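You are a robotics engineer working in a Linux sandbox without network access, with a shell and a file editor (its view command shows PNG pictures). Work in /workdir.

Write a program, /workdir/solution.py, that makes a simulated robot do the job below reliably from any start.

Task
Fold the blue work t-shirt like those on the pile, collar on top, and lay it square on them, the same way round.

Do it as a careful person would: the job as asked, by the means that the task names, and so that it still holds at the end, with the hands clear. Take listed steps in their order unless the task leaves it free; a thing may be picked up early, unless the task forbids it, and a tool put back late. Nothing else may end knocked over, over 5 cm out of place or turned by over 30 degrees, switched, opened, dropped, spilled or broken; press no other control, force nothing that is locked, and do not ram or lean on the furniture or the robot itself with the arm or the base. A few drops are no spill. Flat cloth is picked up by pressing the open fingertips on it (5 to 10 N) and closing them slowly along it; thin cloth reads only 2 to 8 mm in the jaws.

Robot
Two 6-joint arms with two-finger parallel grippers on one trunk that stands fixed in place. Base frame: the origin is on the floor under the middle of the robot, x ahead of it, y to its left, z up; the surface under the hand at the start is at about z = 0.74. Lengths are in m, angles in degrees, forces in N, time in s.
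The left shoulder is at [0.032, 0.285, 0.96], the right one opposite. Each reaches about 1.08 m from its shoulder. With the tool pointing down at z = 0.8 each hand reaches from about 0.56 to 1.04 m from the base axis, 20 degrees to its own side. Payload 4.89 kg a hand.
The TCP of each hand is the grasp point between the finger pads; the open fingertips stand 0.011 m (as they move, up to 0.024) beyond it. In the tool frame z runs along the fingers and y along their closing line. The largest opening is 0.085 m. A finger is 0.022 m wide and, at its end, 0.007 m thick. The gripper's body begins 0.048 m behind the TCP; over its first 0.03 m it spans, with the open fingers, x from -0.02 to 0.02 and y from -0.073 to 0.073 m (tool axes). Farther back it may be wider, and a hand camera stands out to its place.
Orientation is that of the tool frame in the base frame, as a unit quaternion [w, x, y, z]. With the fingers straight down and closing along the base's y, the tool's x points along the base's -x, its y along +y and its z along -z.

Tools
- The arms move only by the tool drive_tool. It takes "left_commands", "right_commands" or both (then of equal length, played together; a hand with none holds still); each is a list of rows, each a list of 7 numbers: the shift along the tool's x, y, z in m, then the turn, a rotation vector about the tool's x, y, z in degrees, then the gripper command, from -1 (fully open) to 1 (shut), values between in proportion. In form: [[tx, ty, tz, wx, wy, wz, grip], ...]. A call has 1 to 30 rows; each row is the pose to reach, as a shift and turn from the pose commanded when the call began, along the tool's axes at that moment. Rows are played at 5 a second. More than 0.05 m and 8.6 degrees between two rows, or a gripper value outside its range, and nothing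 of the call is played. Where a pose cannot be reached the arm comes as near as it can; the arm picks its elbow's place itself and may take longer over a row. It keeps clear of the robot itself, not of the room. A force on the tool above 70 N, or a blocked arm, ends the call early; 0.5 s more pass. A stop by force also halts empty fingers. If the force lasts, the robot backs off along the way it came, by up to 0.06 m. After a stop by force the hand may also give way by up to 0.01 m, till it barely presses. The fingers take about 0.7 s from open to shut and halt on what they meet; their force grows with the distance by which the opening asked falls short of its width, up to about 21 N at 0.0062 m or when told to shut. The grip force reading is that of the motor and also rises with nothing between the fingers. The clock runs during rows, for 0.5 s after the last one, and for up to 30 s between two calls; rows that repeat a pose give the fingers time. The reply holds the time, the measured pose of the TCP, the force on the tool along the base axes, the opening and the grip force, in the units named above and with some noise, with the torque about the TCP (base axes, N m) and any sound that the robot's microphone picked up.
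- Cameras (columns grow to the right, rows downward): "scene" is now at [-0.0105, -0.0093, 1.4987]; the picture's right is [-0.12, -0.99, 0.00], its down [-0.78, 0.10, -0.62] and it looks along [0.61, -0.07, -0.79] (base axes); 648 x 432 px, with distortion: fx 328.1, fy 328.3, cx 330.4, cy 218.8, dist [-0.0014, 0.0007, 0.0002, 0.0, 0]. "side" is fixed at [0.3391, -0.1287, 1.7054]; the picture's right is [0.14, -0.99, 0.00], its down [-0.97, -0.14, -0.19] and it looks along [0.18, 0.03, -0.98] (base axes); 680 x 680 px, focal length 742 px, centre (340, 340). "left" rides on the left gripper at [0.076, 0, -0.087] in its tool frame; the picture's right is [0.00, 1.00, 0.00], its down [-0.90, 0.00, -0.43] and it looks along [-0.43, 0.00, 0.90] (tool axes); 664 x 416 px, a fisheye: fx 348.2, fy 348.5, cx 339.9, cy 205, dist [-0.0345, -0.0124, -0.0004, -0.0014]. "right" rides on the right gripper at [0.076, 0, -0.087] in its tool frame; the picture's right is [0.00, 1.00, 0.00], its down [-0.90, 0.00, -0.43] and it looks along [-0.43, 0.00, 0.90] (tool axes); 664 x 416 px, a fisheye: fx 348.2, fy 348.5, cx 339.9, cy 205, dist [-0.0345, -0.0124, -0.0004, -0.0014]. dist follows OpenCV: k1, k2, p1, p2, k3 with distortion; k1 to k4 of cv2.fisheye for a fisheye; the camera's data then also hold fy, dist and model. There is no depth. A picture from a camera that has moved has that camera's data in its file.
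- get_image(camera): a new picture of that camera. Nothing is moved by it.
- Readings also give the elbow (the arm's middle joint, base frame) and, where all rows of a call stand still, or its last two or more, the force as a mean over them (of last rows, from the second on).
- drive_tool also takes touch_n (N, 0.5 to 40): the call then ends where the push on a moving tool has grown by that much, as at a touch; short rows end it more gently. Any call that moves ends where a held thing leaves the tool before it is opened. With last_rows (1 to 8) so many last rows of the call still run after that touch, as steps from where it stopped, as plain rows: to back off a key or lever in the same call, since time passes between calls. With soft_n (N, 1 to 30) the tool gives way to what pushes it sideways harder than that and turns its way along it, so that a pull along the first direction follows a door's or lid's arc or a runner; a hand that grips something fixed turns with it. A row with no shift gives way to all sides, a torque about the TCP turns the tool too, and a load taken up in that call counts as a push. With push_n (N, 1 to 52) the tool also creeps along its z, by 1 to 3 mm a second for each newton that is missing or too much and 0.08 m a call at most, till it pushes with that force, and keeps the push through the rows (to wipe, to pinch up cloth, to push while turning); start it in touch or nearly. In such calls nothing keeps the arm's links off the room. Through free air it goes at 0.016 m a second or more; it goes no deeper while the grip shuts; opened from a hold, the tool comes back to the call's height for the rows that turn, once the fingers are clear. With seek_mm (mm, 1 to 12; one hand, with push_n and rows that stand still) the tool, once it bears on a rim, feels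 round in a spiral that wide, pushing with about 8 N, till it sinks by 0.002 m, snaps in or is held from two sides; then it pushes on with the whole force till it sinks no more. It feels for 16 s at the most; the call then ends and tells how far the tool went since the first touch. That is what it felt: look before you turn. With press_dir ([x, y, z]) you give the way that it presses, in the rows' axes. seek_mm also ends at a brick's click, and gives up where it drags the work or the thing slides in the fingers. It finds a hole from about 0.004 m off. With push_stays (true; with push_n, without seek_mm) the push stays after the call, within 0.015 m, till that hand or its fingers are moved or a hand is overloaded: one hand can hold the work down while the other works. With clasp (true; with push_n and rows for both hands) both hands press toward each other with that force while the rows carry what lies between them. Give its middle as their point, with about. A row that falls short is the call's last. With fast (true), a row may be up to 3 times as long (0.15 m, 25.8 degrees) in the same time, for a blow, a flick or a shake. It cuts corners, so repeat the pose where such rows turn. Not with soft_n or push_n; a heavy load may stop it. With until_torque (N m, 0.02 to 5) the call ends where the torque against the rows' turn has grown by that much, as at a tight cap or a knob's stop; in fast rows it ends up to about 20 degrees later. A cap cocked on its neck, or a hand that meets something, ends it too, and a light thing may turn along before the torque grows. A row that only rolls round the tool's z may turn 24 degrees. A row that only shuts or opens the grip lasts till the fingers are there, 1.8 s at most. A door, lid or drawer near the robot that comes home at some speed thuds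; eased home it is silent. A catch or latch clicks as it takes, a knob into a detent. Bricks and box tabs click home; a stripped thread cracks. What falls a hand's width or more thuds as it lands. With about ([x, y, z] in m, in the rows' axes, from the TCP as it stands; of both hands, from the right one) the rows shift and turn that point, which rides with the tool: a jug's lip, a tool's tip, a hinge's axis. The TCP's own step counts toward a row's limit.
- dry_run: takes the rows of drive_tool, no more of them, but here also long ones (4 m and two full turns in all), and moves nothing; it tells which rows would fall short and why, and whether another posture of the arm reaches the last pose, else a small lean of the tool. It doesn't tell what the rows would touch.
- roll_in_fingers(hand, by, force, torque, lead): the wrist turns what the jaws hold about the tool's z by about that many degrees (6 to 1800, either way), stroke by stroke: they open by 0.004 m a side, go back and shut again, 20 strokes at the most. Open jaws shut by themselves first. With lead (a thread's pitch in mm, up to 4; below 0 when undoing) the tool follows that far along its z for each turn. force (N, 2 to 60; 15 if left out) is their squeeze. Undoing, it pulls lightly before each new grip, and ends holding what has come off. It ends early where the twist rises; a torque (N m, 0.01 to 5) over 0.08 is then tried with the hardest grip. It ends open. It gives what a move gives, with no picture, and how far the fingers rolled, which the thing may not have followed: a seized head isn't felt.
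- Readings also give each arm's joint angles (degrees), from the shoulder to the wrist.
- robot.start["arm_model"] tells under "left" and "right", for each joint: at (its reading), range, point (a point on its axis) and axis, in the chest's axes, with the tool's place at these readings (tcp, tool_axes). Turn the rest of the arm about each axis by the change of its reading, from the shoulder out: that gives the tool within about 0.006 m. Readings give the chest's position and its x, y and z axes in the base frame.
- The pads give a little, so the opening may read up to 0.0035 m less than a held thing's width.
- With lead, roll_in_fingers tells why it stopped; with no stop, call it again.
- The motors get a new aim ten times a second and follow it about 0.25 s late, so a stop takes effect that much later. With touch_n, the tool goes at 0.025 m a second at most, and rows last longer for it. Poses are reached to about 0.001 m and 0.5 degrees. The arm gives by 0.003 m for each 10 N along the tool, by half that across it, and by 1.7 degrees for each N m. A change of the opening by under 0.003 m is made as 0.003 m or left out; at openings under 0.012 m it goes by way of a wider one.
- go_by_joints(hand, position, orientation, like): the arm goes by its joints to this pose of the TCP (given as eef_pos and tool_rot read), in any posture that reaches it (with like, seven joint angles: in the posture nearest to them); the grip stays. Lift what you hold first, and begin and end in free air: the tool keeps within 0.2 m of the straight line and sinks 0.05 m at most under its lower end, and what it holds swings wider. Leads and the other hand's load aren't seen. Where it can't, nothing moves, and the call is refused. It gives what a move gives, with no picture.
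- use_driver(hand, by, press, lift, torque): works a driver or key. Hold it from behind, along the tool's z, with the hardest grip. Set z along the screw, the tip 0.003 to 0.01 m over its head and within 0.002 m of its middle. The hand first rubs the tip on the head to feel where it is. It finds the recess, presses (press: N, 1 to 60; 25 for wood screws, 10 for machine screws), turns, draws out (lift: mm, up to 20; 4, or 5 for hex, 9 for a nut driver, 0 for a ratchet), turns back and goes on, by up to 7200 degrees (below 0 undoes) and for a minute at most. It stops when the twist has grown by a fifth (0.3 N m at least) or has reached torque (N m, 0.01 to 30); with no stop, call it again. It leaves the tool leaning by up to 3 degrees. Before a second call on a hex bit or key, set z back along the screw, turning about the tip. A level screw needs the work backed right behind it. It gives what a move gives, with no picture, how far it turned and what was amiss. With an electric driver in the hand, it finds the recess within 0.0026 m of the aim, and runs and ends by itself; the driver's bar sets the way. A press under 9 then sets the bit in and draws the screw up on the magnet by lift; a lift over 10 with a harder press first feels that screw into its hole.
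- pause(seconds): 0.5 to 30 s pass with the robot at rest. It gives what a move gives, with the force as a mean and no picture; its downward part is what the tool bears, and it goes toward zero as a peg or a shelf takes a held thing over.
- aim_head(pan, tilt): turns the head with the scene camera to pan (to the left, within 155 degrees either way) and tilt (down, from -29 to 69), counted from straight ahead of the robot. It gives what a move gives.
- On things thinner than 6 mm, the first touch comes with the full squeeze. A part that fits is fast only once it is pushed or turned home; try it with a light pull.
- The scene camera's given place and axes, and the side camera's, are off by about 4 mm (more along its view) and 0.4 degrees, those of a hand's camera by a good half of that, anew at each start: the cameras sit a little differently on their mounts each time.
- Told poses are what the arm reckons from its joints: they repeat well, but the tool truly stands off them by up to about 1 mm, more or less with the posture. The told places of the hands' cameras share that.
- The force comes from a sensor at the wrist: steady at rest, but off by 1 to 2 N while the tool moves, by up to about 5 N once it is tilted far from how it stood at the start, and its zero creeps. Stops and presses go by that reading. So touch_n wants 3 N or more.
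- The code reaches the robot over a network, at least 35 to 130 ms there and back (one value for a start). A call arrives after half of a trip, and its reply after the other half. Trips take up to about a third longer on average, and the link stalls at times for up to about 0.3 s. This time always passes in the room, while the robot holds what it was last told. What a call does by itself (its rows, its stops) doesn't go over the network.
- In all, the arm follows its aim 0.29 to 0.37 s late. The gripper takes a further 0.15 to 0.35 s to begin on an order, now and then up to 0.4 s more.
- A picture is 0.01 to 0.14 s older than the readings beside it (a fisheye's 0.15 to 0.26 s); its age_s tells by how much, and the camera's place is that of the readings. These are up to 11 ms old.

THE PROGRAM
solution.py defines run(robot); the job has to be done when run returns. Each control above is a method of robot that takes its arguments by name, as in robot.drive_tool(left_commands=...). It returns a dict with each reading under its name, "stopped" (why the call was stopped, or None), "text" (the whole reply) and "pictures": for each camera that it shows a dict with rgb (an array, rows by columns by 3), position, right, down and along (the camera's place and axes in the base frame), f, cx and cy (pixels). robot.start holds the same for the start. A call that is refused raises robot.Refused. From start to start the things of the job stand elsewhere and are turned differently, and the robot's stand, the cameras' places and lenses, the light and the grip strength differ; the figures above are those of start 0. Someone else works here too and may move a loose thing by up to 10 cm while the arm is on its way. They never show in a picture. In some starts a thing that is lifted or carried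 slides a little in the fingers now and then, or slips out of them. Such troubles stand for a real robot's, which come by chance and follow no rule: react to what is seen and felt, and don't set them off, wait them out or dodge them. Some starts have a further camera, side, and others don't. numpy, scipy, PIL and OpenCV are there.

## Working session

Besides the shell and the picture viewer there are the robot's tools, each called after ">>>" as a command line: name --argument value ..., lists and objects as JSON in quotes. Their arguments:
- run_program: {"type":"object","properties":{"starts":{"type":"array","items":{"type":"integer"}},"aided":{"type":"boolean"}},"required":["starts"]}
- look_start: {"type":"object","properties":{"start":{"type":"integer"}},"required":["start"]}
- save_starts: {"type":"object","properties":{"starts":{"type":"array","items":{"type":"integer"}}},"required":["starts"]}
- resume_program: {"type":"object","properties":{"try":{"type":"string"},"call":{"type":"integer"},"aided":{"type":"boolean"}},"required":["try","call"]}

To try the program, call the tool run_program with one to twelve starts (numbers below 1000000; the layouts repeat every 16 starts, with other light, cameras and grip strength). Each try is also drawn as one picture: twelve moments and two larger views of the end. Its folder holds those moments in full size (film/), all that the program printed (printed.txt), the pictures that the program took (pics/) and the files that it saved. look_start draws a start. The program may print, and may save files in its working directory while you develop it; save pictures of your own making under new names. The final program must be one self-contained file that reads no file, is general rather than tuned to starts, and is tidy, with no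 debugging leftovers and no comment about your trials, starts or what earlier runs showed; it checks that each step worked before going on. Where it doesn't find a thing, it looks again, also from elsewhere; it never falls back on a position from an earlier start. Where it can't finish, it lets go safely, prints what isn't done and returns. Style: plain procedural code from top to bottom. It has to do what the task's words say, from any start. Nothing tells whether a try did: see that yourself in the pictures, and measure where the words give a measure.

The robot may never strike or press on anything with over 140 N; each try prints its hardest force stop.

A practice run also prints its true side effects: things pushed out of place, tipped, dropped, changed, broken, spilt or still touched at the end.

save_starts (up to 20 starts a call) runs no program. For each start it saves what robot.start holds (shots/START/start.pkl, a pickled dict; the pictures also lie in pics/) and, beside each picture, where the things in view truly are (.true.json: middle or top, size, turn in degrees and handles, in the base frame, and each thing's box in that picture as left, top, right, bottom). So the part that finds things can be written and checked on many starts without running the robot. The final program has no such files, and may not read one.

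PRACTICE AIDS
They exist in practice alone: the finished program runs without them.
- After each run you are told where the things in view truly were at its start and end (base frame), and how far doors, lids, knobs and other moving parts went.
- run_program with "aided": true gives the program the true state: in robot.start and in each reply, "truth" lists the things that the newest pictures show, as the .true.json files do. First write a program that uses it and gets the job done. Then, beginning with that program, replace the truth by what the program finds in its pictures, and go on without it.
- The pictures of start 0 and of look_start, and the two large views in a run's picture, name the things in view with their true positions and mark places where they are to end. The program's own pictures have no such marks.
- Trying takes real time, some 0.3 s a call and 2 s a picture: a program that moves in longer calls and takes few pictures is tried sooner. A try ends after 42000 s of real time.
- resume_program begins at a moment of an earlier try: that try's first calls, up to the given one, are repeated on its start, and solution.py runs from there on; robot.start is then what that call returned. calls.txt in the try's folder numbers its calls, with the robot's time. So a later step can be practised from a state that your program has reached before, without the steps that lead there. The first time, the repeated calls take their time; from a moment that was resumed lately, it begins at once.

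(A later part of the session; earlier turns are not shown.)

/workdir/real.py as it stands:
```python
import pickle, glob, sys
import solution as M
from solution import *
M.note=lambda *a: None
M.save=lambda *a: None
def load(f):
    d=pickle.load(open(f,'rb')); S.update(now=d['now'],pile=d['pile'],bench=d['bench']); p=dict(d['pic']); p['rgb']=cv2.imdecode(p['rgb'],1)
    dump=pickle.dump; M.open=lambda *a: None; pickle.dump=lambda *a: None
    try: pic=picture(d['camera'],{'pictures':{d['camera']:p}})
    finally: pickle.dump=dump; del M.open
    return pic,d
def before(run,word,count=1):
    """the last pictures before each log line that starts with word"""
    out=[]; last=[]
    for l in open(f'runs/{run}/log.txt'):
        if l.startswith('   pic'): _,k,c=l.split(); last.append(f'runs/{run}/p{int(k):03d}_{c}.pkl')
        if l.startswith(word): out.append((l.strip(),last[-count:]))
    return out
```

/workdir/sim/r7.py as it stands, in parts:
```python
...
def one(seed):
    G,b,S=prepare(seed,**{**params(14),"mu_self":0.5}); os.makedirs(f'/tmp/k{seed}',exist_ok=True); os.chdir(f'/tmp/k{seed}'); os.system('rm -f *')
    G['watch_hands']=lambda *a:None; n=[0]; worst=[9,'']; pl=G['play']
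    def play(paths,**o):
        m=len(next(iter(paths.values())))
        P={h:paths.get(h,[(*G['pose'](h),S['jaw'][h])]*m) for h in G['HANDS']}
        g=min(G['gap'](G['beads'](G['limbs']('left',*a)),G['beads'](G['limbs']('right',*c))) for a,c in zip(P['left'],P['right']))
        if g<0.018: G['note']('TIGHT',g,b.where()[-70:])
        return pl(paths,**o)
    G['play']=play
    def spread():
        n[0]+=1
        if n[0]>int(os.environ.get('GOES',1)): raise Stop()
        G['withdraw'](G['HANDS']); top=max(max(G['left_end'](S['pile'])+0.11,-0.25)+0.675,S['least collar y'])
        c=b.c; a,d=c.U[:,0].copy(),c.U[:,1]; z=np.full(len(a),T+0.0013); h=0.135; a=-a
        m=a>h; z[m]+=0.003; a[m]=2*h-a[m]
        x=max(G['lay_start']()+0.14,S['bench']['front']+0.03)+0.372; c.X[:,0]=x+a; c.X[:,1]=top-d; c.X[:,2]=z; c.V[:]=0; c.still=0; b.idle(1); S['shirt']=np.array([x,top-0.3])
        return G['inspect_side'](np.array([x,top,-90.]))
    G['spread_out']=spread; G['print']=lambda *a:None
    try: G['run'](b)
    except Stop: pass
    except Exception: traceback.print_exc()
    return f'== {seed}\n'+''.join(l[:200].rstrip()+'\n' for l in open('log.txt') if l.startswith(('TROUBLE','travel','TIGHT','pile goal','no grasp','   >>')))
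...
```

```bash
cd /workdir && export OMP_NUM_THREADS=1 OPENBLAS_NUM_THREADS=1 && python3 t42.py | cut -c1-150; cd sim && time timeout 560 python3 r7.py 0 1 2 3 4 5 6 7 8 9 10 11 12 13 14 15
```

```text
0.3 0.61 [array([ 0.  , -0.34, -0.94]), array([ 0.26, -0.33, -0.91])] 0.038 [ 0.038  0.026  0.009 -0.016]
travel (1, 0) 0.0261688531276937
0.3 0.66 [array([ 0.  , -0.34, -0.94]), array([ 0.26, -0.33, -0.91])] 0.029 [ 0.029  0.026  0.011 -0.012]
travel (1, 0) 0.026177150524838037
0.3 0.72 [array([ 0.  , -0.34, -0.94]), array([ 0.26, -0.17, -0.95])] 0.045 [ 0.045  0.042  0.016 -0.011]
0.35 0.61 [array([ 0.  , -0.34, -0.94]), array([ 0.26, -0.17, -0.95])] 0.034 [ 0.034  0.024  0.004 -0.014]
0.35 0.66 [array([ 0.  , -0.34, -0.94]), array([ 0.26, -0.17, -0.95])] 0.039 [ 0.039  0.036  0.014 -0.008]
0.35 0.72 [array([ 0.  , -0.34, -0.94]), array([ 0.26, -0.  , -0.97])] 0.065 [0.065 0.053 0.028 0.   ]
0.4 0.61 [array([ 0.  , -0.34, -0.94]), array([ 0.26,  0.  , -0.97])] 0.035 [ 0.035  0.023  0.004 -0.015]
0.4 0.66 [array([ 0.  , -0.34, -0.94]), array([ 0.26,  0.17, -0.95])] 0.068 [0.068 0.056 0.039 0.026]
0.4 0.72 [array([ 0.  , -0.34, -0.94]), array([ 0.26,  0.17, -0.95])] 0.071 [0.071 0.057 0.034 0.011]
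0.45 0.61 [array([ 0.  , -0.34, -0.94]), array([ 0.26,  0.17, -0.95])] 0.04 [ 0.04   0.027  0.006 -0.01 ]
0.45 0.66 [array([ 0.  , -0.34, -0.94]), array([ 0.26,  0.33, -0.91])] 0.078 [0.078 0.066 0.05  0.032]
0.45 0.72 [array([ 0.  , -0.34, -0.94]), array([ 0.26,  0.48, -0.84])] 0.096 [0.096 0.085 0.07  0.059]
0.5 0.61 [array([ 0.  , -0.34, -0.94]), array([ 0.26,  0.48, -0.84])] 0.068 [0.068 0.055 0.04  0.032]
0.5 0.66 [array([ 0.  , -0.34, -0.94]), array([ 0.26,  0.48, -0.84])] 0.092 [0.092 0.078 0.062 0.05 ]
0.5 0.72 [array([ 0.  , -0.34, -0.94]), array([ 0.41,  0.6 , -0.68])] 0.103 [0.103 0.087 0.071 0.066]
== 0
== 1
== 2
== 3
== 4
== 5
== 6
== 7
== 8
== 9
== 10
== 11
== 12
== 13
== 14
== 15Traceback (most recent call last):
  File "/workdir/sim/r7.py", line 25, in one
    try: G['run'](b)
         ~~~~~~~~^^^
  File "<solution>", line 1595, in run
  File "<solution>", line 1578, in goes_well
  File "<solution>", line 1545, in fold_and_stack
  File "/workdir/sim/r7.py", line 19, in spread
    G['withdraw'](G['HANDS']); top=max(max(G['left_end'](S['pile'])+0.11,-0.25)+0.675,S['least collar y'])
    ~~~~~~~~~~~~~^^^^^^^^^^^^
  File "<solution>", line 434, in withdraw
  File "<solution>", line 419, in travel
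  File "<solution>", line 379, in move
  File "/workdir/sim/r7.py", line 14, in play
    return pl(paths,**o)
  File "<solution>", line 341, in play
  File "<solution>", line 66, in note
TypeError: one.<locals>.<lambda>() got an unexpected keyword argument 'file'
Traceback (most recent call last):
  File "/workdir/sim/r7.py", line 25, in one
    try: G['run'](b)
         ~~~~~~~~^^^
  File "/workdir/sim/r7.py", line 19, in spread
    G['withdraw'](G['HANDS']); top=max(max(G['left_end'](S['pile'])+0.11,-0.25)+0.675,S['least collar y'])
    ~~~~~~~~~~~~~^^^^^^^^^^^^
  File "/workdir/sim/r7.py", line 14, in play
    return pl(paths,**o)
TypeError: one.<locals>.<lambda>() got an unexpected keyword argument 'file'
Traceback (most recent call last):
  File "/workdir/sim/r7.py", line 25, in one
    try: G['run'](b)
         ~~~~~~~~^^^
  File "/workdir/sim/r7.py", line 19, in spread
    G['withdraw'](G['HANDS']); top=max(max(G['left_end'](S['pile'])+0.11,-0.25)+0.675,S['least collar y'])
    ~~~~~~~~~~~~~^^^^^^^^^^^^
  File "/workdir/sim/r7.py", line 14, in play
    return pl(paths,**o)
TypeError: one.<locals>.<lambda>() got an unexpected keyword argument 'file'
Traceback (most recent call last):
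  File "/workdir/sim/r7.py", line 25, in one
    try: G['run'](b)
         ~~~~~~~~^^^
  File "/workdir/sim/r7.py", line 19, in spread
    G['withdraw'](G['HANDS']); top=max(max(G['left_end'](S['pile'])+0.11,-0.25)+0.675,S['least collar y'])
    ~~~~~~~~~~~~~^^^^^^^^^^^^
  File "/workdir/sim/r7.py", line 14, in play
    return pl(paths,**o)
TypeError: one.<locals>.<lambda>() got an unexpected keyword argument 'file'
Traceback (most recent call last):
  File "/workdir/sim/r7.py", line 25, in one
    try: G['run'](b)
         ~~~~~~~~^^^
  File "/workdir/sim/r7.py", line 19, in spread
    G['withdraw'](G['HANDS']); top=max(max(G['left_end'](S['pile'])+0.11,-0.25)+0.675,S['least collar y'])
    ~~~~~~~~~~~~~^^^^^^^^^^^^
  File "/workdir/sim/r7.py", line 14, in play
    return pl(paths,**o)
TypeError: one.<locals>.<lambda>() got an unexpected keyword argument 'file'
Traceback (most recent call last):
  File "/workdir/sim/r7.py", line 25, in one
    try: G['run'](b)
         ~~~~~~~~^^^
  File "/workdir/sim/r7.py", line 19, in spread
    G['withdraw'](G['HANDS']); top=max(max(G['left_end'](S['pile'])+0.11,-0.25)+0.675,S['least collar y'])
    ~~~~~~~~~~~~~^^^^^^^^^^^^
  File "/workdir/sim/r7.py", line 14, in play
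    return pl(paths,**o)
TypeError: one.<locals>.<lambda>() got an unexpected keyword argument 'file'
Traceback (most recent call last):
  File "/workdir/sim/r7.py", line 25, in one
    try: G['run'](b)
         ~~~~~~~~^^^
  File "/workdir/sim/r7.py", line 19, in spread
    G['withdraw'](G['HANDS']); top=max(max(G['left_end'](S['pile'])+0.11,-0.25)+0.675,S['least collar y'])
    ~~~~~~~~~~~~~^^^^^^^^^^^^
  File "/workdir/sim/r7.py", line 14, in play
    return pl(paths,**o)
TypeError: one.<locals>.<lambda>() got an unexpected keyword argument 'file'
Traceback (most recent call last):
  File "/workdir/sim/r7.py", line 25, in one
    try: G['run'](b)
         ~~~~~~~~^^^
  File "/workdir/sim/r7.py", line 19, in spread
    G['withdraw'](G['HANDS']); top=max(max(G['left_end'](S['pile'])+0.11,-0.25)+0.675,S['least collar y'])
    ~~~~~~~~~~~~~^^^^^^^^^^^^
  File "/workdir/sim/r7.py", line 14, in play
    return pl(paths,**o)
TypeError: one.<locals>.<lambda>() got an unexpected keyword argument 'file'
Traceback (most recent call last):
  File "/workdir/sim/r7.py", line 25, in one
    try: G['run'](b)
         ~~~~~~~~^^^
  File "/workdir/sim/r7.py", line 19, in spread
    G['withdraw'](G['HANDS']); top=max(max(G['left_end'](S['pile'])+0.11,-0.25)+0.675,S['least collar y'])
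    ~~~~~~~~~~~~~^^^^^^^^^^^^
  File "/workdir/sim/r7.py", line 14, in play
    return pl(paths,**o)
TypeError: one.<locals>.<lambda>() got an unexpected keyword argument 'file'
Traceback (most recent call last):
  File "/workdir/sim/r7.py", line 25, in one
    try: G['run'](b)
         ~~~~~~~~^^^
  File "/workdir/sim/r7.py", line 19, in spread
    G['withdraw'](G['HANDS']); top=max(max(G['left_end'](S['pile'])+0.11,-0.25)+0.675,S['least collar y'])
    ~~~~~~~~~~~~~^^^^^^^^^^^^
  File "/workdir/sim/r7.py", line 14, in play
    return pl(paths,**o)
TypeError: one.<locals>.<lambda>() got an unexpected keyword argument 'file'
Traceback (most recent call last):
  File "/workdir/sim/r7.py", line 25, in one
    try: G['run'](b)
         ~~~~~~~~^^^
  File "/workdir/sim/r7.py", line 19, in spread
    G['withdraw'](G['HANDS']); top=max(max(G['left_end'](S['pile'])+0.11,-0.25)+0.675,S['least collar y'])
    ~~~~~~~~~~~~~^^^^^^^^^^^^
  File "/workdir/sim/r7.py", line 14, in play
    return pl(paths,**o)
TypeError: one.<locals>.<lambda>() got an unexpected keyword argument 'file'
Traceback (most recent call last):
  File "/workdir/sim/r7.py", line 25, in one
    try: G['run'](b)
         ~~~~~~~~^^^
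  File "/workdir/sim/r7.py", line 19, in spread
    G['withdraw'](G['HANDS']); top=max(max(G['left_end'](S['pile'])+0.11,-0.25)+0.675,S['least collar y'])
    ~~~~~~~~~~~~~^^^^^^^^^^^^
  File "/workdir/sim/r7.py", line 14, in play
    return pl(paths,**o)
TypeError: one.<locals>.<lambda>() got an unexpected keyword argument 'file'
Traceback (most recent call last):
  File "/workdir/sim/r7.py", line 25, in one
    try: G['run'](b)
         ~~~~~~~~^^^
  File "/workdir/sim/r7.py", line 19, in spread
    G['withdraw'](G['HANDS']); top=max(max(G['left_end'](S['pile'])+0.11,-0.25)+0.675,S['least collar y'])
    ~~~~~~~~~~~~~^^^^^^^^^^^^
  File "/workdir/sim/r7.py", line 14, in play
    return pl(paths,**o)
TypeError: one.<locals>.<lambda>() got an unexpected keyword argument 'file'
Traceback (most recent call last):
  File "/workdir/sim/r7.py", line 25, in one
    try: G['run'](b)
         ~~~~~~~~^^^
  File "/workdir/sim/r7.py", line 19, in spread
    G['withdraw'](G['HANDS']); top=max(max(G['left_end'](S['pile'])+0.11,-0.25)+0.675,S['least collar y'])
    ~~~~~~~~~~~~~^^^^^^^^^^^^
  File "/workdir/sim/r7.py", line 14, in play
    return pl(paths,**o)
TypeError: one.<locals>.<lambda>() got an unexpected keyword argument 'file'
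Traceback (most recent call last):
  File "/workdir/sim/r7.py", line 25, in one
    try: G['run'](b)
         ~~~~~~~~^^^
  File "/workdir/sim/r7.py", line 19, in spread
    G['withdraw'](G['HANDS']); top=max(max(G['left_end'](S['pile'])+0.11,-0.25)+0.675,S['least collar y'])
    ~~~~~~~~~~~~~^^^^^^^^^^^^
  File "/workdir/sim/r7.py", line 14, in play
    return pl(paths,**o)
TypeError: one.<locals>.<lambda>() got an unexpected keyword argument 'file'
Traceback (most recent call last):
  File "/workdir/sim/r7.py", line 25, in one
    try: G['run'](b)
         ~~~~~~~~^^^
  File "/workdir/sim/r7.py", line 19, in spread
    G['withdraw'](G['HANDS']); top=max(max(G['left_end'](S['pile'])+0.11,-0.25)+0.675,S['least collar y'])
    ~~~~~~~~~~~~~^^^^^^^^^^^^
  File "/workdir/sim/r7.py", line 14, in play
    return pl(paths,**o)
TypeError: one.<locals>.<lambda>() got an unexpected keyword argument 'file'

real	0m16.857s
user	0m32.124s
sys	0m0.793s
```

```bash
cd /workdir/sim && export OMP_NUM_THREADS=1 OPENBLAS_NUM_THREADS=1 && sed -i "s/G\['print'\]=lambda \*a:None/G['print']=lambda *a,**k:k and print(*a,**k)/" r7.py && time timeout 570 python3 r7.py 0 1 2 3 4 5 6 7 8 9 10 11 12 13 14 15 2>&1 | head -120
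```

```text
== 0
pile goal [0.537, -0.445, 5.0]
TROUBLE once more
== 1
pile goal [0.464, -0.242, 19.0]
TROUBLE once more
== 2
pile goal [0.528, -0.461, 3.0]
TIGHT 0.015 run>goes_well>fold_and_stack>lay_on_pile>set_free>move
TROUBLE once more
== 3
pile goal [0.771, -0.231, 14.0]
TROUBLE once more
== 4
pile goal [0.807, -0.249, 22.0]
TROUBLE once more
== 5
pile goal [0.535, -0.408, -4.916]
TROUBLE once more
== 6
pile goal [0.535, -0.295, -13.0]
TROUBLE once more
== 7
no grasp {'left': (array([ 0.77140445, -0.23819435]), array([-0.09056088,  0.99589092]), 0), 'right': (array([ 0.57764963, -0.25581335]), array([-0.09056088,  0.99589092]), 0)}
pile goal [0.56, -0.446, 14.0]
TROUBLE once more
== 8
pile goal [0.416, -0.189, 7.0]
TROUBLE once more
== 9
pile goal [0.602, -0.376, 5.0]
TROUBLE once more
== 10
pile goal [0.636, -0.261, -10.0]
TROUBLE once more
== 11
pile goal [0.623, -0.423, 21.8]
TROUBLE once more
== 12
pile goal [0.741, -0.321, 22.0]
TROUBLE once more
== 13
pile goal [0.588, -0.434, 13.0]
TROUBLE the collar does not lie open on top
== 14
pile goal [0.725, -0.332, 16.889]
TROUBLE once more
== 15
pile goal [0.57, -0.374, 12.883]
TROUBLE once more
real	4m44.805s
user	9m14.463s
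sys	0m1.593s
```

>>> run_program --starts '[81,83,84,85,86,87,88,89,91,92,93,94]' --aided true

```text
start 81: the program ran to its end; ended at 565 s after 333 calls; force stops 1, the hardest at 75 N; side effects: none; picture: runs/035_start81/film.png
truly, at the start (base frame, m): blue work t-shirt middle [0.53, 0.131, 0.781], its own corners (two of the hem, then the upper outer ends) [[0.387, 0.139, 0.742], [0.525, 0.149, 0.741], [0.466, 0.035, 0.743], [0.443, 0.19, 0.741]], the middle of its top edge [0.667, 0.158, 0.749], 13% lying open; folded blue work t-shirt middle [0.465, -0.241, 0.769], turned -71.0 degrees; folded blue work t-shirt middle [0.476, -0.235, 0.749], turned -74.0 degrees
truly, at the end (base frame, m): blue work t-shirt middle [0.458, -0.257, 0.791], its own corners (two of the hem, then the upper outer ends) [[0.568, -0.17, 0.792], [0.609, -0.285, 0.784], [0.515, -0.211, 0.784], [0.549, -0.278, 0.794]], the middle of its top edge [0.638, -0.191, 0.781], 29% lying open; folded blue work t-shirt middle [0.465, -0.241, 0.769], turned -71.0 degrees; folded blue work t-shirt middle [0.476, -0.235, 0.749], turned -74.0 degrees
Trouble: the collar is out of place
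Not done: the shirt is not neatly folded on the pile.

start 83: the program ran to its end; ended at 677 s after 389 calls; force stops 0; side effects: none; picture: runs/035_start83/film.png
truly, at the start (base frame, m): blue work t-shirt middle [0.806, 0.199, 0.781], its own corners (two of the hem, then the upper outer ends) [[0.672, 0.247, 0.742], [0.807, 0.218, 0.741], [0.718, 0.125, 0.743], [0.74, 0.28, 0.741]], the middle of its top edge [0.946, 0.186, 0.749], 13% lying open
truly, at the end (base frame, m): blue work t-shirt middle [0.766, -0.411, 0.79], its own corners (two of the hem, then the upper outer ends) [[0.917, -0.338, 0.781], [0.935, -0.515, 0.786], [0.825, -0.383, 0.79], [0.857, -0.434, 0.79]], the middle of its top edge [0.941, -0.393, 0.781], 28% lying open
Trouble: once more
The shirt lies folded on the pile.

start 84: the program ran to its end; ended at 582 s after 337 calls; force stops 0; side effects: none; picture: runs/035_start84/film.png
truly, at the start (base frame, m): blue work t-shirt middle [0.699, 0.151, 0.781], its own corners (two of the hem, then the upper outer ends) [[0.567, 0.204, 0.742], [0.701, 0.17, 0.741], [0.608, 0.08, 0.743], [0.635, 0.235, 0.741]], the middle of its top edge [0.839, 0.133, 0.749], 13% lying open
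truly, at the end (base frame, m): blue work t-shirt middle [0.83, -0.411, 0.791], its own corners (two of the hem, then the upper outer ends) [[0.946, -0.3, 0.786], [0.996, -0.449, 0.787], [0.882, -0.365, 0.792], [0.923, -0.425, 0.794]], the middle of its top edge [0.991, -0.321, 0.781], 30% lying open
Trouble: once more
The shirt lies folded on the pile.

start 85: the program ran to its end; ended at 533 s after 313 calls; force stops 0; side effects: none; picture: runs/035_start85/film.png
truly, at the start (base frame, m): blue work t-shirt middle [0.486, 0.077, 0.781], its own corners (two of the hem, then the upper outer ends) [[0.345, 0.098, 0.742], [0.483, 0.095, 0.741], [0.414, -0.013, 0.743], [0.405, 0.144, 0.741]], the middle of its top edge [0.626, 0.091, 0.749], 13% lying open; folded blue work t-shirt middle [0.538, -0.479, 0.769], turned -95.0 degrees; folded blue work t-shirt middle [0.554, -0.482, 0.749], turned -98.0 degrees
truly, at the end (base frame, m): blue work t-shirt middle [0.529, -0.491, 0.792], its own corners (two of the hem, then the upper outer ends) [[0.684, -0.45, 0.787], [0.66, -0.595, 0.783], [0.615, -0.474, 0.791], [0.625, -0.538, 0.797]], the middle of its top edge [0.71, -0.499, 0.781], 29% lying open; folded blue work t-shirt middle [0.541, -0.482, 0.769], turned -93.0 degrees; folded blue work t-shirt middle [0.558, -0.488, 0.749], turned -96.0 degrees
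Trouble: once more
The shirt lies folded on the pile.

start 86: the program ran to its end; ended at 753 s after 428 calls; force stops 0; side effects: none; picture: runs/035_start86/film.png
truly, at the start (base frame, m): blue work t-shirt middle [0.563, 0.177, 0.781], its own corners (two of the hem, then the upper outer ends) [[0.423, 0.207, 0.742], [0.561, 0.195, 0.741], [0.485, 0.092, 0.743], [0.486, 0.249, 0.741]], the middle of its top edge [0.703, 0.182, 0.749], 13% lying open; folded blue work t-shirt middle [0.538, -0.295, 0.769], turned -103.0 degrees; folded blue work t-shirt middle [0.553, -0.291, 0.749], turned -105.0 degrees
truly, at the end (base frame, m): blue work t-shirt middle [0.528, -0.296, 0.793], its own corners (two of the hem, then the upper outer ends) [[0.682, -0.289, 0.787], [0.616, -0.41, 0.793], [0.606, -0.286, 0.784], [0.608, -0.352, 0.798]], the middle of its top edge [0.709, -0.336, 0.781], 29% lying open; folded blue work t-shirt middle [0.538, -0.295, 0.769], turned -103.0 degrees; folded blue work t-shirt middle [0.553, -0.291, 0.749], turned -105.0 degrees
The shirt lies folded on the pile.

start 87: the program ran to its end; ended at 551 s after 305 calls; force stops 0; side effects: none; picture: runs/035_start87/film.png
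truly, at the start (base frame, m): blue work t-shirt middle [0.562, -0.425, 0.781], its own corners (two of the hem, then the upper outer ends) [[0.42, -0.411, 0.742], [0.559, -0.407, 0.741], [0.495, -0.518, 0.743], [0.478, -0.362, 0.741]], the middle of its top edge [0.701, -0.404, 0.749], 13% lying open; folded blue work t-shirt middle [0.562, -0.878, 0.769], turned -107.0 degrees; folded blue work t-shirt middle [0.576, -0.87, 0.749], turned -110.0 degrees
truly, at the end (base frame, m): blue work t-shirt middle [0.535, -0.905, 0.791], its own corners (two of the hem, then the upper outer ends) [[0.72, -0.832, 0.775], [0.603, -1.043, 0.784], [0.622, -0.925, 0.789], [0.639, -0.958, 0.793]], the middle of its top edge [0.701, -0.997, 0.767], 31% lying open
Trouble: the collar is out of place
Not done: the shirt is not neatly folded on the pile.

start 88: the program ran to its end; ended at 672 s after 382 calls; force stops 0; side effects: none; picture: runs/035_start88/film.png
truly, at the start (base frame, m): blue work t-shirt middle [0.531, 0.072, 0.781], its own corners (two of the hem, then the upper outer ends) [[0.391, 0.048, 0.742], [0.523, 0.089, 0.741], [0.491, -0.036, 0.743], [0.433, 0.11, 0.741]], the middle of its top edge [0.66, 0.129, 0.749], 13% lying open; folded blue work t-shirt middle [0.42, -0.468, 0.769], turned -83.0 degrees; folded blue work t-shirt middle [0.434, -0.455, 0.749], turned -86.0 degrees
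truly, at the end (base frame, m): blue work t-shirt middle [0.413, -0.484, 0.795], its own corners (two of the hem, then the upper outer ends) [[0.513, -0.415, 0.781], [0.547, -0.575, 0.781], [0.476, -0.453, 0.79], [0.499, -0.494, 0.8]], the middle of its top edge [0.598, -0.477, 0.781], 28% lying open; folded blue work t-shirt middle [0.417, -0.467, 0.769], turned -81.0 degrees; folded blue work t-shirt middle [0.436, -0.442, 0.749], turned -83.0 degrees
Trouble: once more
Trouble: the collar is out of place
Not done: the shirt is not neatly folded on the pile.

start 89: the program ran to its end; ended at 598 s after 346 calls; force stops 0; side effects: none; picture: runs/035_start89/film.png
truly, at the start (base frame, m): blue work t-shirt middle [0.567, -0.054, 0.781], its own corners (two of the hem, then the upper outer ends) [[0.425, -0.042, 0.742], [0.563, -0.036, 0.741], [0.501, -0.148, 0.743], [0.482, 0.007, 0.741]], the middle of its top edge [0.706, -0.03, 0.749], 13% lying open; folded blue work t-shirt middle [0.607, -0.564, 0.769], turned -104.0 degrees; folded blue work t-shirt middle [0.622, -0.558, 0.749], turned -107.0 degrees
truly, at the end (base frame, m): blue work t-shirt middle [0.602, -0.564, 0.792], its own corners (two of the hem, then the upper outer ends) [[0.736, -0.495, 0.781], [0.7, -0.673, 0.792], [0.668, -0.564, 0.794], [0.698, -0.606, 0.797]], the middle of its top edge [0.785, -0.607, 0.781], 30% lying open; folded blue work t-shirt middle [0.608, -0.562, 0.769], turned -102.0 degrees; folded blue work t-shirt middle [0.627, -0.56, 0.749], turned -103.0 degrees
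Trouble: once more
Trouble: the shirt does not lie square on the pile
Not done: the shirt is not neatly folded on the pile.

start 91: the program ran to its end; ended at 581 s after 338 calls; force stops 0; side effects: none; picture: runs/035_start91/film.png
truly, at the start (base frame, m): blue work t-shirt middle [0.591, 0.019, 0.781], its own corners (two of the hem, then the upper outer ends) [[0.451, -0.006, 0.742], [0.583, 0.035, 0.741], [0.551, -0.089, 0.743], [0.493, 0.056, 0.741]], the middle of its top edge [0.72, 0.076, 0.749], 13% lying open
truly, at the end (base frame, m): blue work t-shirt middle [0.621, -0.461, 0.792], its own corners (two of the hem, then the upper outer ends) [[0.735, -0.372, 0.792], [0.779, -0.521, 0.785], [0.699, -0.418, 0.787], [0.707, -0.461, 0.796]], the middle of its top edge [0.794, -0.404, 0.781], 29% lying open; folded blue work t-shirt middle [0.632, -0.459, 0.769], turned -71.0 degrees; folded blue work t-shirt middle [0.644, -0.461, 0.749], turned -74.0 degrees
Trouble: once more
The shirt lies folded on the pile.

start 92: the program ran to its end; ended at 632 s after 372 calls; force stops 0; side effects: none; picture: runs/035_start92/film.png
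truly, at the start (base frame, m): blue work t-shirt middle [0.705, 0.064, 0.781], its own corners (two of the hem, then the upper outer ends) [[0.566, 0.029, 0.742], [0.695, 0.079, 0.741], [0.672, -0.047, 0.743], [0.604, 0.094, 0.741]], the middle of its top edge [0.829, 0.13, 0.749], 13% lying open; folded blue work t-shirt middle [0.743, -0.481, 0.769], turned -77.0 degrees; folded blue work t-shirt middle [0.756, -0.469, 0.749], turned -80.0 degrees
truly, at the end (base frame, m): blue work t-shirt middle [0.74, -0.488, 0.792], its own corners (two of the hem, then the upper outer ends) [[0.869, -0.399, 0.781], [0.914, -0.546, 0.787], [0.793, -0.43, 0.787], [0.827, -0.528, 0.798]], the middle of its top edge [0.912, -0.432, 0.781], 28% lying open; folded blue work t-shirt middle [0.752, -0.474, 0.769], turned -74.0 degrees
Trouble: the cloth was lost on the way
The shirt lies folded on the pile.

start 93: the program ran to its end; ended at 568 s after 323 calls; force stops 0; side effects: none; picture: runs/035_start93/film.png
truly, at the start (base frame, m): blue work t-shirt middle [0.548, -0.001, 0.781], its own corners (two of the hem, then the upper outer ends) [[0.407, 0.019, 0.742], [0.545, 0.017, 0.741], [0.477, -0.092, 0.743], [0.466, 0.065, 0.741]], the middle of its top edge [0.688, 0.015, 0.749], 13% lying open; folded blue work t-shirt middle [0.592, -0.432, 0.769], turned -77.0 degrees; folded blue work t-shirt middle [0.604, -0.42, 0.749], turned -79.0 degrees
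truly, at the end (base frame, m): blue work t-shirt middle [0.593, -0.435, 0.791], its own corners (two of the hem, then the upper outer ends) [[0.716, -0.322, 0.781], [0.749, -0.539, 0.78], [0.69, -0.394, 0.784], [0.681, -0.468, 0.796]], the middle of its top edge [0.772, -0.382, 0.781], 30% lying open; folded blue work t-shirt middle [0.592, -0.432, 0.769], turned -77.0 degrees; folded blue work t-shirt middle [0.604, -0.42, 0.749], turned -79.0 degrees
Trouble: once more
Trouble: the shirt does not lie square on the pile
Not done: the shirt is not neatly folded on the pile.

start 94: the program ran to its end; ended at 595 s after 334 calls; force stops 0; side effects: none; picture: runs/035_start94/film.png
truly, at the start (base frame, m): blue work t-shirt middle [0.704, -0.128, 0.781], its own corners (two of the hem, then the upper outer ends) [[0.561, -0.127, 0.742], [0.698, -0.11, 0.741], [0.645, -0.227, 0.743], [0.614, -0.073, 0.741]], the middle of its top edge [0.84, -0.094, 0.749], 13% lying open; folded blue work t-shirt middle [0.727, -0.581, 0.769], turned -73.0 degrees; folded blue work t-shirt middle [0.739, -0.573, 0.749], turned -76.0 degrees
truly, at the end (base frame, m): blue work t-shirt middle [0.741, -0.59, 0.791], its own corners (two of the hem, then the upper outer ends) [[0.85, -0.454, 0.784], [0.869, -0.6, 0.794], [0.814, -0.534, 0.786], [0.842, -0.599, 0.804]], the middle of its top edge [0.917, -0.509, 0.779], 29% lying open
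Trouble: once more
The shirt lies folded on the pile.
```

```bash
cd /workdir && cp main.py old/main035.py && for k in 81 83 84 85 86 87 88 89 91 92 93 94; do echo "== $k"; awk '/^t=/{t=$1} /^(verdict|TROUBLE|collar|top view|strip|banks|shoulders|pile goal|travel)/{print t, $0}' runs/035_start$k/log.txt | cut -c1-200; done
```

```text
== 81
t=504.1 strip [0.603, 0.74, -88.115] length 0.68 width 0.274
t=517.1 shoulders [0.616, 0.449] [0.602, 0.446] guess [0.613, 0.432]
t=526.2 pile goal [0.472, -0.243, 18.104]
t=527.9 top view [-0.136, -0.186] [0.14, 0.16] 0.004 [0.002, -0.08, -0.715] 0.013
t=545.0 banks -0.076 -0.525 [-0.061, -0.338, -0.939] [-0.198, 0.085, -0.977]
t=558.9 top view [-0.152, -0.188] [0.136, 0.178] 0.01 [0.006, -0.063, 0.93] 0.019
t=561.3 collar [-0.001, 0.225] 0.70096993
t=561.3 verdict [0.48, 0.32, 0.5, 1.48, 0.591, 0.645] the collar is out of place
t=561.3 TROUBLE the collar is out of place
== 83
t=162.3 strip [0.721, 0.554, -89.301] length 0.684 width 0.275
t=174.3 shoulders [0.738, 0.444] [0.718, 0.446] guess [0.722, 0.433]
t=183.0 pile goal [0.774, -0.228, 14.0]
t=196.9 top view [-0.136, -0.188] [0.138, 0.154] 0.004 [0.002, -0.081, 0.248] 0.013
t=215.6 banks 0.415 -0.309 [0.787, -0.081, -0.611] [0.442, 0.274, -0.854]
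t=229.5 top view [-0.162, -0.2] [0.134, 0.158] 0.008 [-0.024, -0.084, 5.575] 0.018
t=231.9 collar [-0.048, 0.177] 0.66143304
t=231.9 verdict [0.88, 0.64, 0.4, 2.12, 0.941, 0.625] the collar is out of place
t=231.9 TROUBLE once more
t=590.7 strip [0.714, 0.542, -91.435] length 0.686 width 0.27
t=602.6 shoulders [0.719, 0.476] [0.709, 0.459] guess [0.711, 0.433]
t=611.8 pile goal [0.774, -0.228, 14.0]
t=623.9 top view [-0.134, -0.186] [0.14, 0.156] 0.006 [0.003, -0.08, -0.208] 0.013
t=643.8 banks -0.074 -0.207 [0.783, -0.117, -0.611] [0.457, 0.266, -0.849]
t=657.6 top view [-0.16, -0.188] [0.136, 0.172] 0.006 [-0.011, -0.084, -3.16] 0.019
t=660.8 collar [-0.009, 0.176] 0.7765928
t=660.8 verdict [0.8, 0.64, 0.3, 0.56, 0.492, 0.643] the shirt juts out over the pile
== 84
t=164.2 strip [0.666, 0.55, -89.892] length 0.681 width 0.268
t=176.4 shoulders [0.673, 0.485] [0.668, 0.477] guess [0.666, 0.435]
t=185.9 pile goal [0.824, -0.222, 22.0]
t=198.4 top view [-0.136, -0.188] [0.138, 0.156] 0.006 [0.002, -0.08, 0.174] 0.013
t=217.9 banks 0.308 -0.142 [0.878, 0.112, -0.465] [0.612, 0.471, -0.635]
t=231.9 top view [-0.16, -0.188] [0.14, 0.174] 0.016 [-0.006, -0.065, 8.868] 0.019
t=234.3 collar [-0.033, 0.2] 0.82188267
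t=234.3 verdict [0.8, 0.8, 0.8, 1.52, 1.242, 0.645] the collar is out of place
t=234.3 TROUBLE once more
t=496.4 strip [0.674, 0.586, -90.523] length 0.68 width 0.269
t=508.8 shoulders [0.679, 0.458] [0.665, 0.448] guess [0.672, 0.436]
t=518.1 pile goal [0.824, -0.222, 22.0]
t=531.6 top view [-0.134, -0.188] [0.14, 0.156] 0.006 [0.001, -0.081, -0.243] 0.012
t=550.6 banks 0.13 -0.237 [0.874, 0.112, -0.472] [0.622, 0.474, -0.623]
t=564.9 top view [-0.146, -0.188] [0.154, 0.184] 0.01 [0.024, -0.072, -5.175] 0.025
t=567.4 collar [0.025, 0.189] 0.7622898
t=567.4 verdict [0.56, 0.8, 0.5, 0.8, 0.825, 0.875] the shirt is creased
== 85
t=207.7 strip [0.617, 0.444, -90.51] length 0.683 width 0.268
t=220.4 shoulders [0.627, 0.43] [0.623, 0.426] guess [0.617, 0.428]
t=230.0 pile goal [0.543, -0.415, 3.077]
t=241.7 top view [-0.136, -0.186] [0.136, 0.154] 0.002 [0.001, -0.08, 0.003] 0.013
t=261.8 banks 0.135 -0.32 [0.75, -0.266, -0.606] [-0.167, 0.122, -0.978]
t=276.3 top view [-0.152, -0.19] [0.14, 0.188] 0.01 [-0.006, -0.07, 3.405] 0.015
t=278.7 collar [-0.023, 0.195] 0.5786148
t=278.7 verdict [0.48, 0.48, 0.5, 1.12, 0.486, 0.535] the collar is out of place
t=278.7 TROUBLE once more
t=456.1 strip [0.604, 0.506, -88.693] length 0.686 width 0.271
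t=470.4 shoulders [0.611, 0.462] [0.607, 0.446] guess [0.605, 0.431]
t=479.9 pile goal [0.543, -0.415, 3.077]
t=481.6 top view [-0.134, -0.188] [0.14, 0.154] 0.004 [0.004, -0.08, 0.182] 0.013
t=501.8 banks 0.311 -0.377 [0.757, -0.255, -0.602] [-0.167, 0.136, -0.977]
t=516.3 top view [-0.148, -0.194] [0.144, 0.176] 0.01 [0.003, -0.087, 1.099] 0.013
t=518.8 collar [-0.002, 0.179] 0.6847417
t=518.8 verdict [0.32, 0.48, 0.5, 0.36, 0.251, 0.437] some cloth sticks out
== 86
t=410.6 travel (0, 5) -0.012
t=415.7 travel (0, 5) -0.009
t=420.7 travel (0, 5) -0.013
t=689.0 strip [0.603, 0.671, -89.668] length 0.674 width 0.277
t=704.2 shoulders [0.618, 0.467] [0.603, 0.455] guess [0.604, 0.432]
t=713.2 pile goal [0.545, -0.297, -13.182]
t=715.0 top view [-0.132, -0.188] [0.138, 0.152] 0.002 [0.002, -0.082, -0.335] 0.011
t=732.7 banks 0.182 -0.508 [0.524, -0.453, -0.721] [-0.126, 0.176, -0.976]
t=746.7 top view [-0.148, -0.19] [0.144, 0.176] 0.014 [0.012, -0.074, 3.415] 0.014
t=749.2 collar [-0.001, 0.192] 0.742784
t=749.2 verdict [0.32, 0.48, 0.7, 0.24, 0.536, 0.476] some cloth sticks out
== 87
t=442.5 strip [0.633, 0.407, -90.897] length 0.656 width 0.27
t=455.8 shoulders [0.632, 0.412] [0.626, 0.401] guess [0.632, 0.389]
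t=466.1 pile goal [0.57, -0.421, 5.0]
t=481.6 top view [-0.134, -0.188] [0.136, 0.152] 0.004 [0.002, -0.082, 0.43] 0.011
t=502.3 banks 0.101 0.179 [0.861, -0.213, -0.462] [-0.005, 0.147, -0.989]
t=517.1 top view [-0.148, -0.19] [0.152, 0.168] 0.014 [-0.001, -0.05, -1.554] 0.021
t=519.6 collar [-0.005, 0.217] 0.7276157
t=519.6 verdict [0.48, 0.8, 0.7, 1.16, 1.153, 0.749] the collar is out of place
t=519.6 TROUBLE the collar is out of place
== 88
t=168.9 strip [0.622, 0.471, -90.089] length 0.682 width 0.274
t=181.2 shoulders [0.626, 0.455] [0.619, 0.454] guess [0.621, 0.432]
t=190.6 pile goal [0.421, -0.223, 6.274]
t=211.5 top view [-0.136, -0.188] [0.138, 0.154] 0.006 [0.003, -0.08, 0.228] 0.012
t=229.0 banks -0.324 -0.277 [-0.109, -0.327, -0.939] [-0.182, 0.118, -0.976]
t=243.0 top view [-0.152, -0.192] [0.154, 0.178] 0.014 [-0.004, -0.079, 2.787] 0.016
t=245.5 collar [-0.01, 0.187] 0.65643483
t=245.5 verdict [0.56, 1.04, 0.7, 0.6, 0.366, 0.564] the shirt is too wide
t=245.5 TROUBLE once more
t=575.0 strip [0.612, 0.501, -88.48] length 0.672 width 0.274
t=589.2 shoulders [0.616, 0.457] [0.609, 0.455] guess [0.614, 0.431]
t=598.7 pile goal [0.421, -0.223, 6.274]
t=618.9 top view [-0.136, -0.188] [0.136, 0.154] 0.004 [0.002, -0.08, 0.247] 0.012
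t=637.3 banks 0.023 -0.252 [-0.118, -0.323, -0.939] [-0.179, 0.122, -0.976]
t=651.4 top view [-0.154, -0.188] [0.136, 0.174] 0.01 [0.003, -0.057, 1.394] 0.019
t=653.9 collar [-0.012, 0.224] 0.5735851
t=653.9 verdict [0.56, 0.4, 0.5, 1.44, 0.822, 0.662] the collar is out of place
t=653.9 TROUBLE the collar is out of place
== 89
t=189.5 strip [0.612, 0.414, -90.208] length 0.683 width 0.269
t=201.9 shoulders [0.618, 0.397] [0.609, 0.387] guess [0.612, 0.397]
t=211.1 pile goal [0.61, -0.378, 5.0]
t=223.6 top view [-0.136, -0.186] [0.136, 0.15] 0.006 [0.0, -0.081, -0.068] 0.01
t=241.6 banks 0.288 0.012 [0.759, -0.23, -0.609] [-0.001, 0.144, -0.99]
t=255.9 top view [-0.148, -0.188] [0.154, 0.182] 0.012 [0.01, -0.071, -2.139] 0.012
t=258.3 collar [0.02, 0.197] 0.98162156
t=258.3 verdict [0.56, 0.88, 0.6, 0.6, 0.364, 0.426] the shirt is too wide
t=258.3 TROUBLE once more
t=511.3 strip [0.613, 0.416, -90.492] length 0.69 width 0.267
t=524.6 shoulders [0.615, 0.402] [0.608, 0.39] guess [0.613, 0.398]
t=533.7 pile goal [0.61, -0.378, 5.0]
t=546.1 top view [-0.134, -0.188] [0.136, 0.15] 0.004 [0.002, -0.082, 0.256] 0.011
t=564.5 banks 0.31 0.143 [0.771, -0.209, -0.602] [-0.014, 0.149, -0.989]
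t=578.8 top view [-0.146, -0.188] [0.146, 0.174] 0.01 [0.004, -0.052, 2.238] 0.017
t=581.2 collar [-0.005, 0.213] 0.78498805
t=581.2 verdict [0.24, 0.48, 0.5, 1.0, 1.067, 0.621] the shirt does not lie square on the pile
t=581.2 TROUBLE the shirt does not lie square on the pile
== 91
t=190.2 strip [0.603, 0.499, -89.458] length 0.678 width 0.273
t=203.1 shoulders [0.607, 0.478] [0.599, 0.454] guess [0.603, 0.432]
t=212.5 pile goal [0.631, -0.397, 16.781]
t=224.2 top view [-0.134, -0.188] [0.138, 0.152] 0.006 [0.002, -0.082, 0.151] 0.012
t=244.0 banks 0.165 -0.152 [0.884, -0.025, -0.466] [0.137, 0.193, -0.972]
t=258.5 top view [-0.156, -0.19] [0.142, 0.174] 0.016 [0.019, -0.06, 5.099] 0.016
t=260.9 collar [0.003, 0.207] 0.79903704
t=260.9 verdict [0.64, 0.72, 0.8, 0.76, 0.806, 0.546] the shirt does not lie square on the pile
t=260.9 TROUBLE once more
t=503.8 strip [0.611, 0.571, -90.074] length 0.682 width 0.273
t=518.0 shoulders [0.62, 0.463] [0.608, 0.449] guess [0.611, 0.432]
t=527.2 pile goal [0.631, -0.397, 16.781]
t=528.9 top view [-0.136, -0.186] [0.138, 0.152] 0.006 [0.002, -0.08, 0.203] 0.012
t=548.3 banks -0.141 0.049 [0.802, -0.06, -0.595] [0.122, 0.201, -0.972]
t=563.5 top view [-0.144, -0.19] [0.144, 0.17] 0.014 [0.016, -0.066, 1.135] 0.019
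t=566.1 collar [0.007, 0.202] 0.7855361
t=566.1 verdict [0.16, 0.32, 0.7, 0.56, 0.499, 0.663] some cloth sticks out
== 92
t=163.7 TROUBLE the cloth was lost on the way
t=537.4 strip [0.619, 0.466, -91.452] length 0.682 width 0.265
t=558.9 shoulders [0.623, 0.456] [0.619, 0.443] guess [0.618, 0.431]
t=568.1 pile goal [0.75, -0.322, 22.0]
t=580.4 top view [-0.136, -0.186] [0.138, 0.156] 0.004 [0.003, -0.08, 0.309] 0.012
t=599.4 banks -9.565 -0.309 [0.812, -0.129, -0.569] [0.399, 0.34, -0.851]
t=613.7 top view [-0.148, -0.186] [0.142, 0.172] 0.012 [0.013, -0.075, -0.034] 0.016
t=616.2 collar [0.007, 0.212] 0.6322241
t=616.2 verdict [0.32, 0.4, 0.6, 0.96, 0.365, 0.562] the collar is out of place
== 93
t=255.7 strip [0.596, 0.524, -90.4] length 0.679 width 0.269
t=268.6 shoulders [0.599, 0.477] [0.591, 0.45] guess [0.595, 0.432]
t=278.5 pile goal [0.6, -0.434, 13.079]
t=280.3 top view [-0.134, -0.188] [0.138, 0.152] 0.004 [0.001, -0.083, -0.183] 0.013
t=299.1 banks -10.082 -0.206 [0.768, -0.317, -0.556] [-0.01, 0.132, -0.991]
t=313.9 top view [-0.156, -0.19] [0.15, 0.184] 0.014 [0.024, -0.068, 4.637] 0.014
t=316.4 collar [0.009, 0.198] 0.6575154
t=316.4 verdict [0.64, 1.04, 0.7, 0.4, 0.811, 0.494] the shirt is too wide
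t=316.4 TROUBLE once more
t=500.4 strip [0.62, 0.528, -90.868] length 0.684 width 0.27
t=513.3 shoulders [0.624, 0.459] [0.62, 0.451] guess [0.618, 0.43]
t=524.0 pile goal [0.6, -0.434, 13.079]
t=525.8 top view [-0.134, -0.188] [0.138, 0.152] 0.004 [0.002, -0.082, -0.261] 0.012
t=546.5 banks -9.968 -0.116 [0.768, -0.317, -0.557] [-0.011, 0.138, -0.99]
t=561.4 top view [-0.154, -0.188] [0.152, 0.186] 0.014 [0.006, -0.074, -10.765] 0.023
t=563.9 collar [0.023, 0.183] 0.62036824
t=563.9 verdict [0.56, 1.04, 0.7, 0.72, 1.501, 0.81] the shirt does not lie square on the pile
t=563.9 TROUBLE the shirt does not lie square on the pile
== 94
t=170.0 strip [0.623, 0.418, -90.857] length 0.681 width 0.27
t=182.9 shoulders [0.628, 0.403] [0.617, 0.406] guess [0.623, 0.4]
t=192.6 pile goal [0.731, -0.332, 16.712]
t=206.1 top view [-0.134, -0.188] [0.138, 0.152] 0.006 [0.003, -0.082, -0.205] 0.012
t=227.2 banks 0.405 -0.389 [0.882, 0.041, -0.469] [0.278, 0.259, -0.925]
t=241.8 top view [-0.15, -0.198] [0.154, 0.168] 0.014 [0.001, -0.089, 2.276] 0.012
t=244.3 collar [-0.004, 0.177] 0.7402801
t=244.3 verdict [0.56, 0.96, 0.7, 0.44, 0.355, 0.422] the shirt is too wide
t=244.3 TROUBLE once more
t=504.1 strip [0.619, 0.414, -89.128] length 0.678 width 0.268
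t=517.5 shoulders [0.62, 0.397] [0.616, 0.403] guess [0.619, 0.396]
t=528.0 pile goal [0.731, -0.332, 16.712]
t=541.4 top view [-0.134, -0.188] [0.138, 0.152] 0.008 [0.002, -0.083, -0.85] 0.011
t=560.2 banks -0.023 -0.253 [0.801, 0.048, -0.597] [0.254, 0.279, -0.926]
t=574.7 top view [-0.15, -0.188] [0.136, 0.18] 0.008 [-0.009, -0.064, -0.108] 0.016
t=577.1 collar [-0.01, 0.202] 0.6055794
t=577.1 verdict [0.4, 0.24, 0.4, 0.6, 0.689, 0.55] the shirt does not lie square on the pile
```

```bash
cd /workdir && cat outl.py; cat story.py
```

```text
# outl.py RUN WORD IDX STARTS : outline of the stacked shirt in the true pile frame
import sys
from real import *
run,word,idx=sys.argv[1],sys.argv[2],int(sys.argv[3]); ims=[]
for k in sys.argv[4:]:
    b=before(f'{run}_start{k}',word)
    if not b: continue
    pic,d=load(b[idx][1][0])
    (c,y)=d['piletruth'][0]; mine=S['pile'].copy(); S['pile']=np.array([c[0],c[1],y])
    steps=np.arange(-0.24,0.24,0.001)
    places,cloth,seen,tone=on_top(pic,steps,steps,PILE_TOP+0.008)
    m=blobs(cloth,5000)[0]
    rows_=[j for j in range(len(steps)) if m[:,j].sum()>200]
    L=np.array([steps[m[:,j]].max() for j in rows_]); R=np.array([steps[m[:,j]].min() for j in rows_])
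    cols=[i for i in range(len(steps)) if m[i].sum()>250]
    F=np.array([steps[m[i]].min() for i in cols]); T=np.array([steps[m[i]].max() for i in cols])
    mid,ax,ln,wd=box_of(places[m])
    f=lambda a:np.round(1000*np.array(a)).astype(int).tolist()
    t=d['truth']; a=heading(y); loc=lambda p:f([(np.array(p[:2])-c[:2])@leftward(a),(np.array(p[:2])-c[:2])@a])
    print(k,'L',f([np.interp(s,steps[rows_],L) for s in (-.15,-.08,0,.06,.11)]),'R',f([np.interp(s,steps[rows_],R) for s in (-.15,-.08,0,.06,.11)]),'ext',f([L.max(),R.min(),F.min(),T.max()]),'out',f([L.max()-np.median(L),np.median(R)-R.min(),np.median(F)-F.min(),T.max()-np.median(T)]),'box',f([ln,wd]),round(wrap(bearing(ax)-90,180),1),'fill %.2f'%(m.sum()*1e-6/ln/wd),'mine',loc(mine),round(mine[2]-y,1))
    print('     ',sorted([loc(p) for p in t['corners']],key=lambda p:(p[1]>0,p[0])),'neck',loc(t['neck']),'H',*[loc(p) for p in t['own_corners'][:2]])
    u,v,ok=project(pic,level(placed(places,S['pile']),PILE_TOP+0.008))
    im=cv2.remap(pic['rgb'][...,::-1].copy(),u.astype('f4'),v.astype('f4'),cv2.INTER_LINEAR)
    im=(255*np.clip(im/np.percentile(im,97),0,1)**0.7).astype('u1').transpose(1,0,2)[::-1,::-1].copy()
    cv2.rectangle(im,(240-143,240-186),(240+143,240+186),(0,255,255),1); cv2.putText(im,k,(5,25),0,0.8,(0,0,255),2); ims.append(im[15:-15,40:-40])
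C=4
while len(ims)%C: ims.append(ims[0]*0)
cv2.imwrite('v/m0.png',np.vstack([np.hstack(ims[i:i+C]) for i in range(0,len(ims),C)]))
import sys,re
run=sys.argv[1]
for r in sys.argv[2:]:
    print('==',r); t=0; out=[]; w=(1,1)
    for l in open(f'runs/{run}_start{r}/log.txt'):
        if l.startswith('t='):
            t=float(l[2:].split()[0]); n=[float(x) for x in re.findall(r'w=([-\d.e]+)',l)]
            for k in (0,1):
                if 0.0012<w[k]<0.02 and n[k]<=0.0012: out.append(f'{t:.0f} LOST-{"lr"[k]}')
                if w[k]>0.02 and n[k]<=0.0012: out.append(f'{t:.0f} MISS-{"lr"[k]}')
            w=n
        elif l.startswith('hanging'): out.append(f'{t:.0f} hang '+'/'.join(l.split()[1::2]))
        elif l.startswith('hem?'): out.append('hem? '+' '.join(l.split()[1:4]))
        elif l.startswith('side'): out.append(f'{t:.0f} SIDE'+l[l.index('faults')+6:].rsplit(' ',1)[0])
        elif l.startswith(('TROUBLE','no shoulder','no grasp')): out.append(f'{t:.0f} '+l.strip()[:60])
        elif l.startswith('   >>') and 'as much as was asked' not in l: out.append(f'{t:.0f} '+l.strip()[:90])
    print(' | '.join(out))
```

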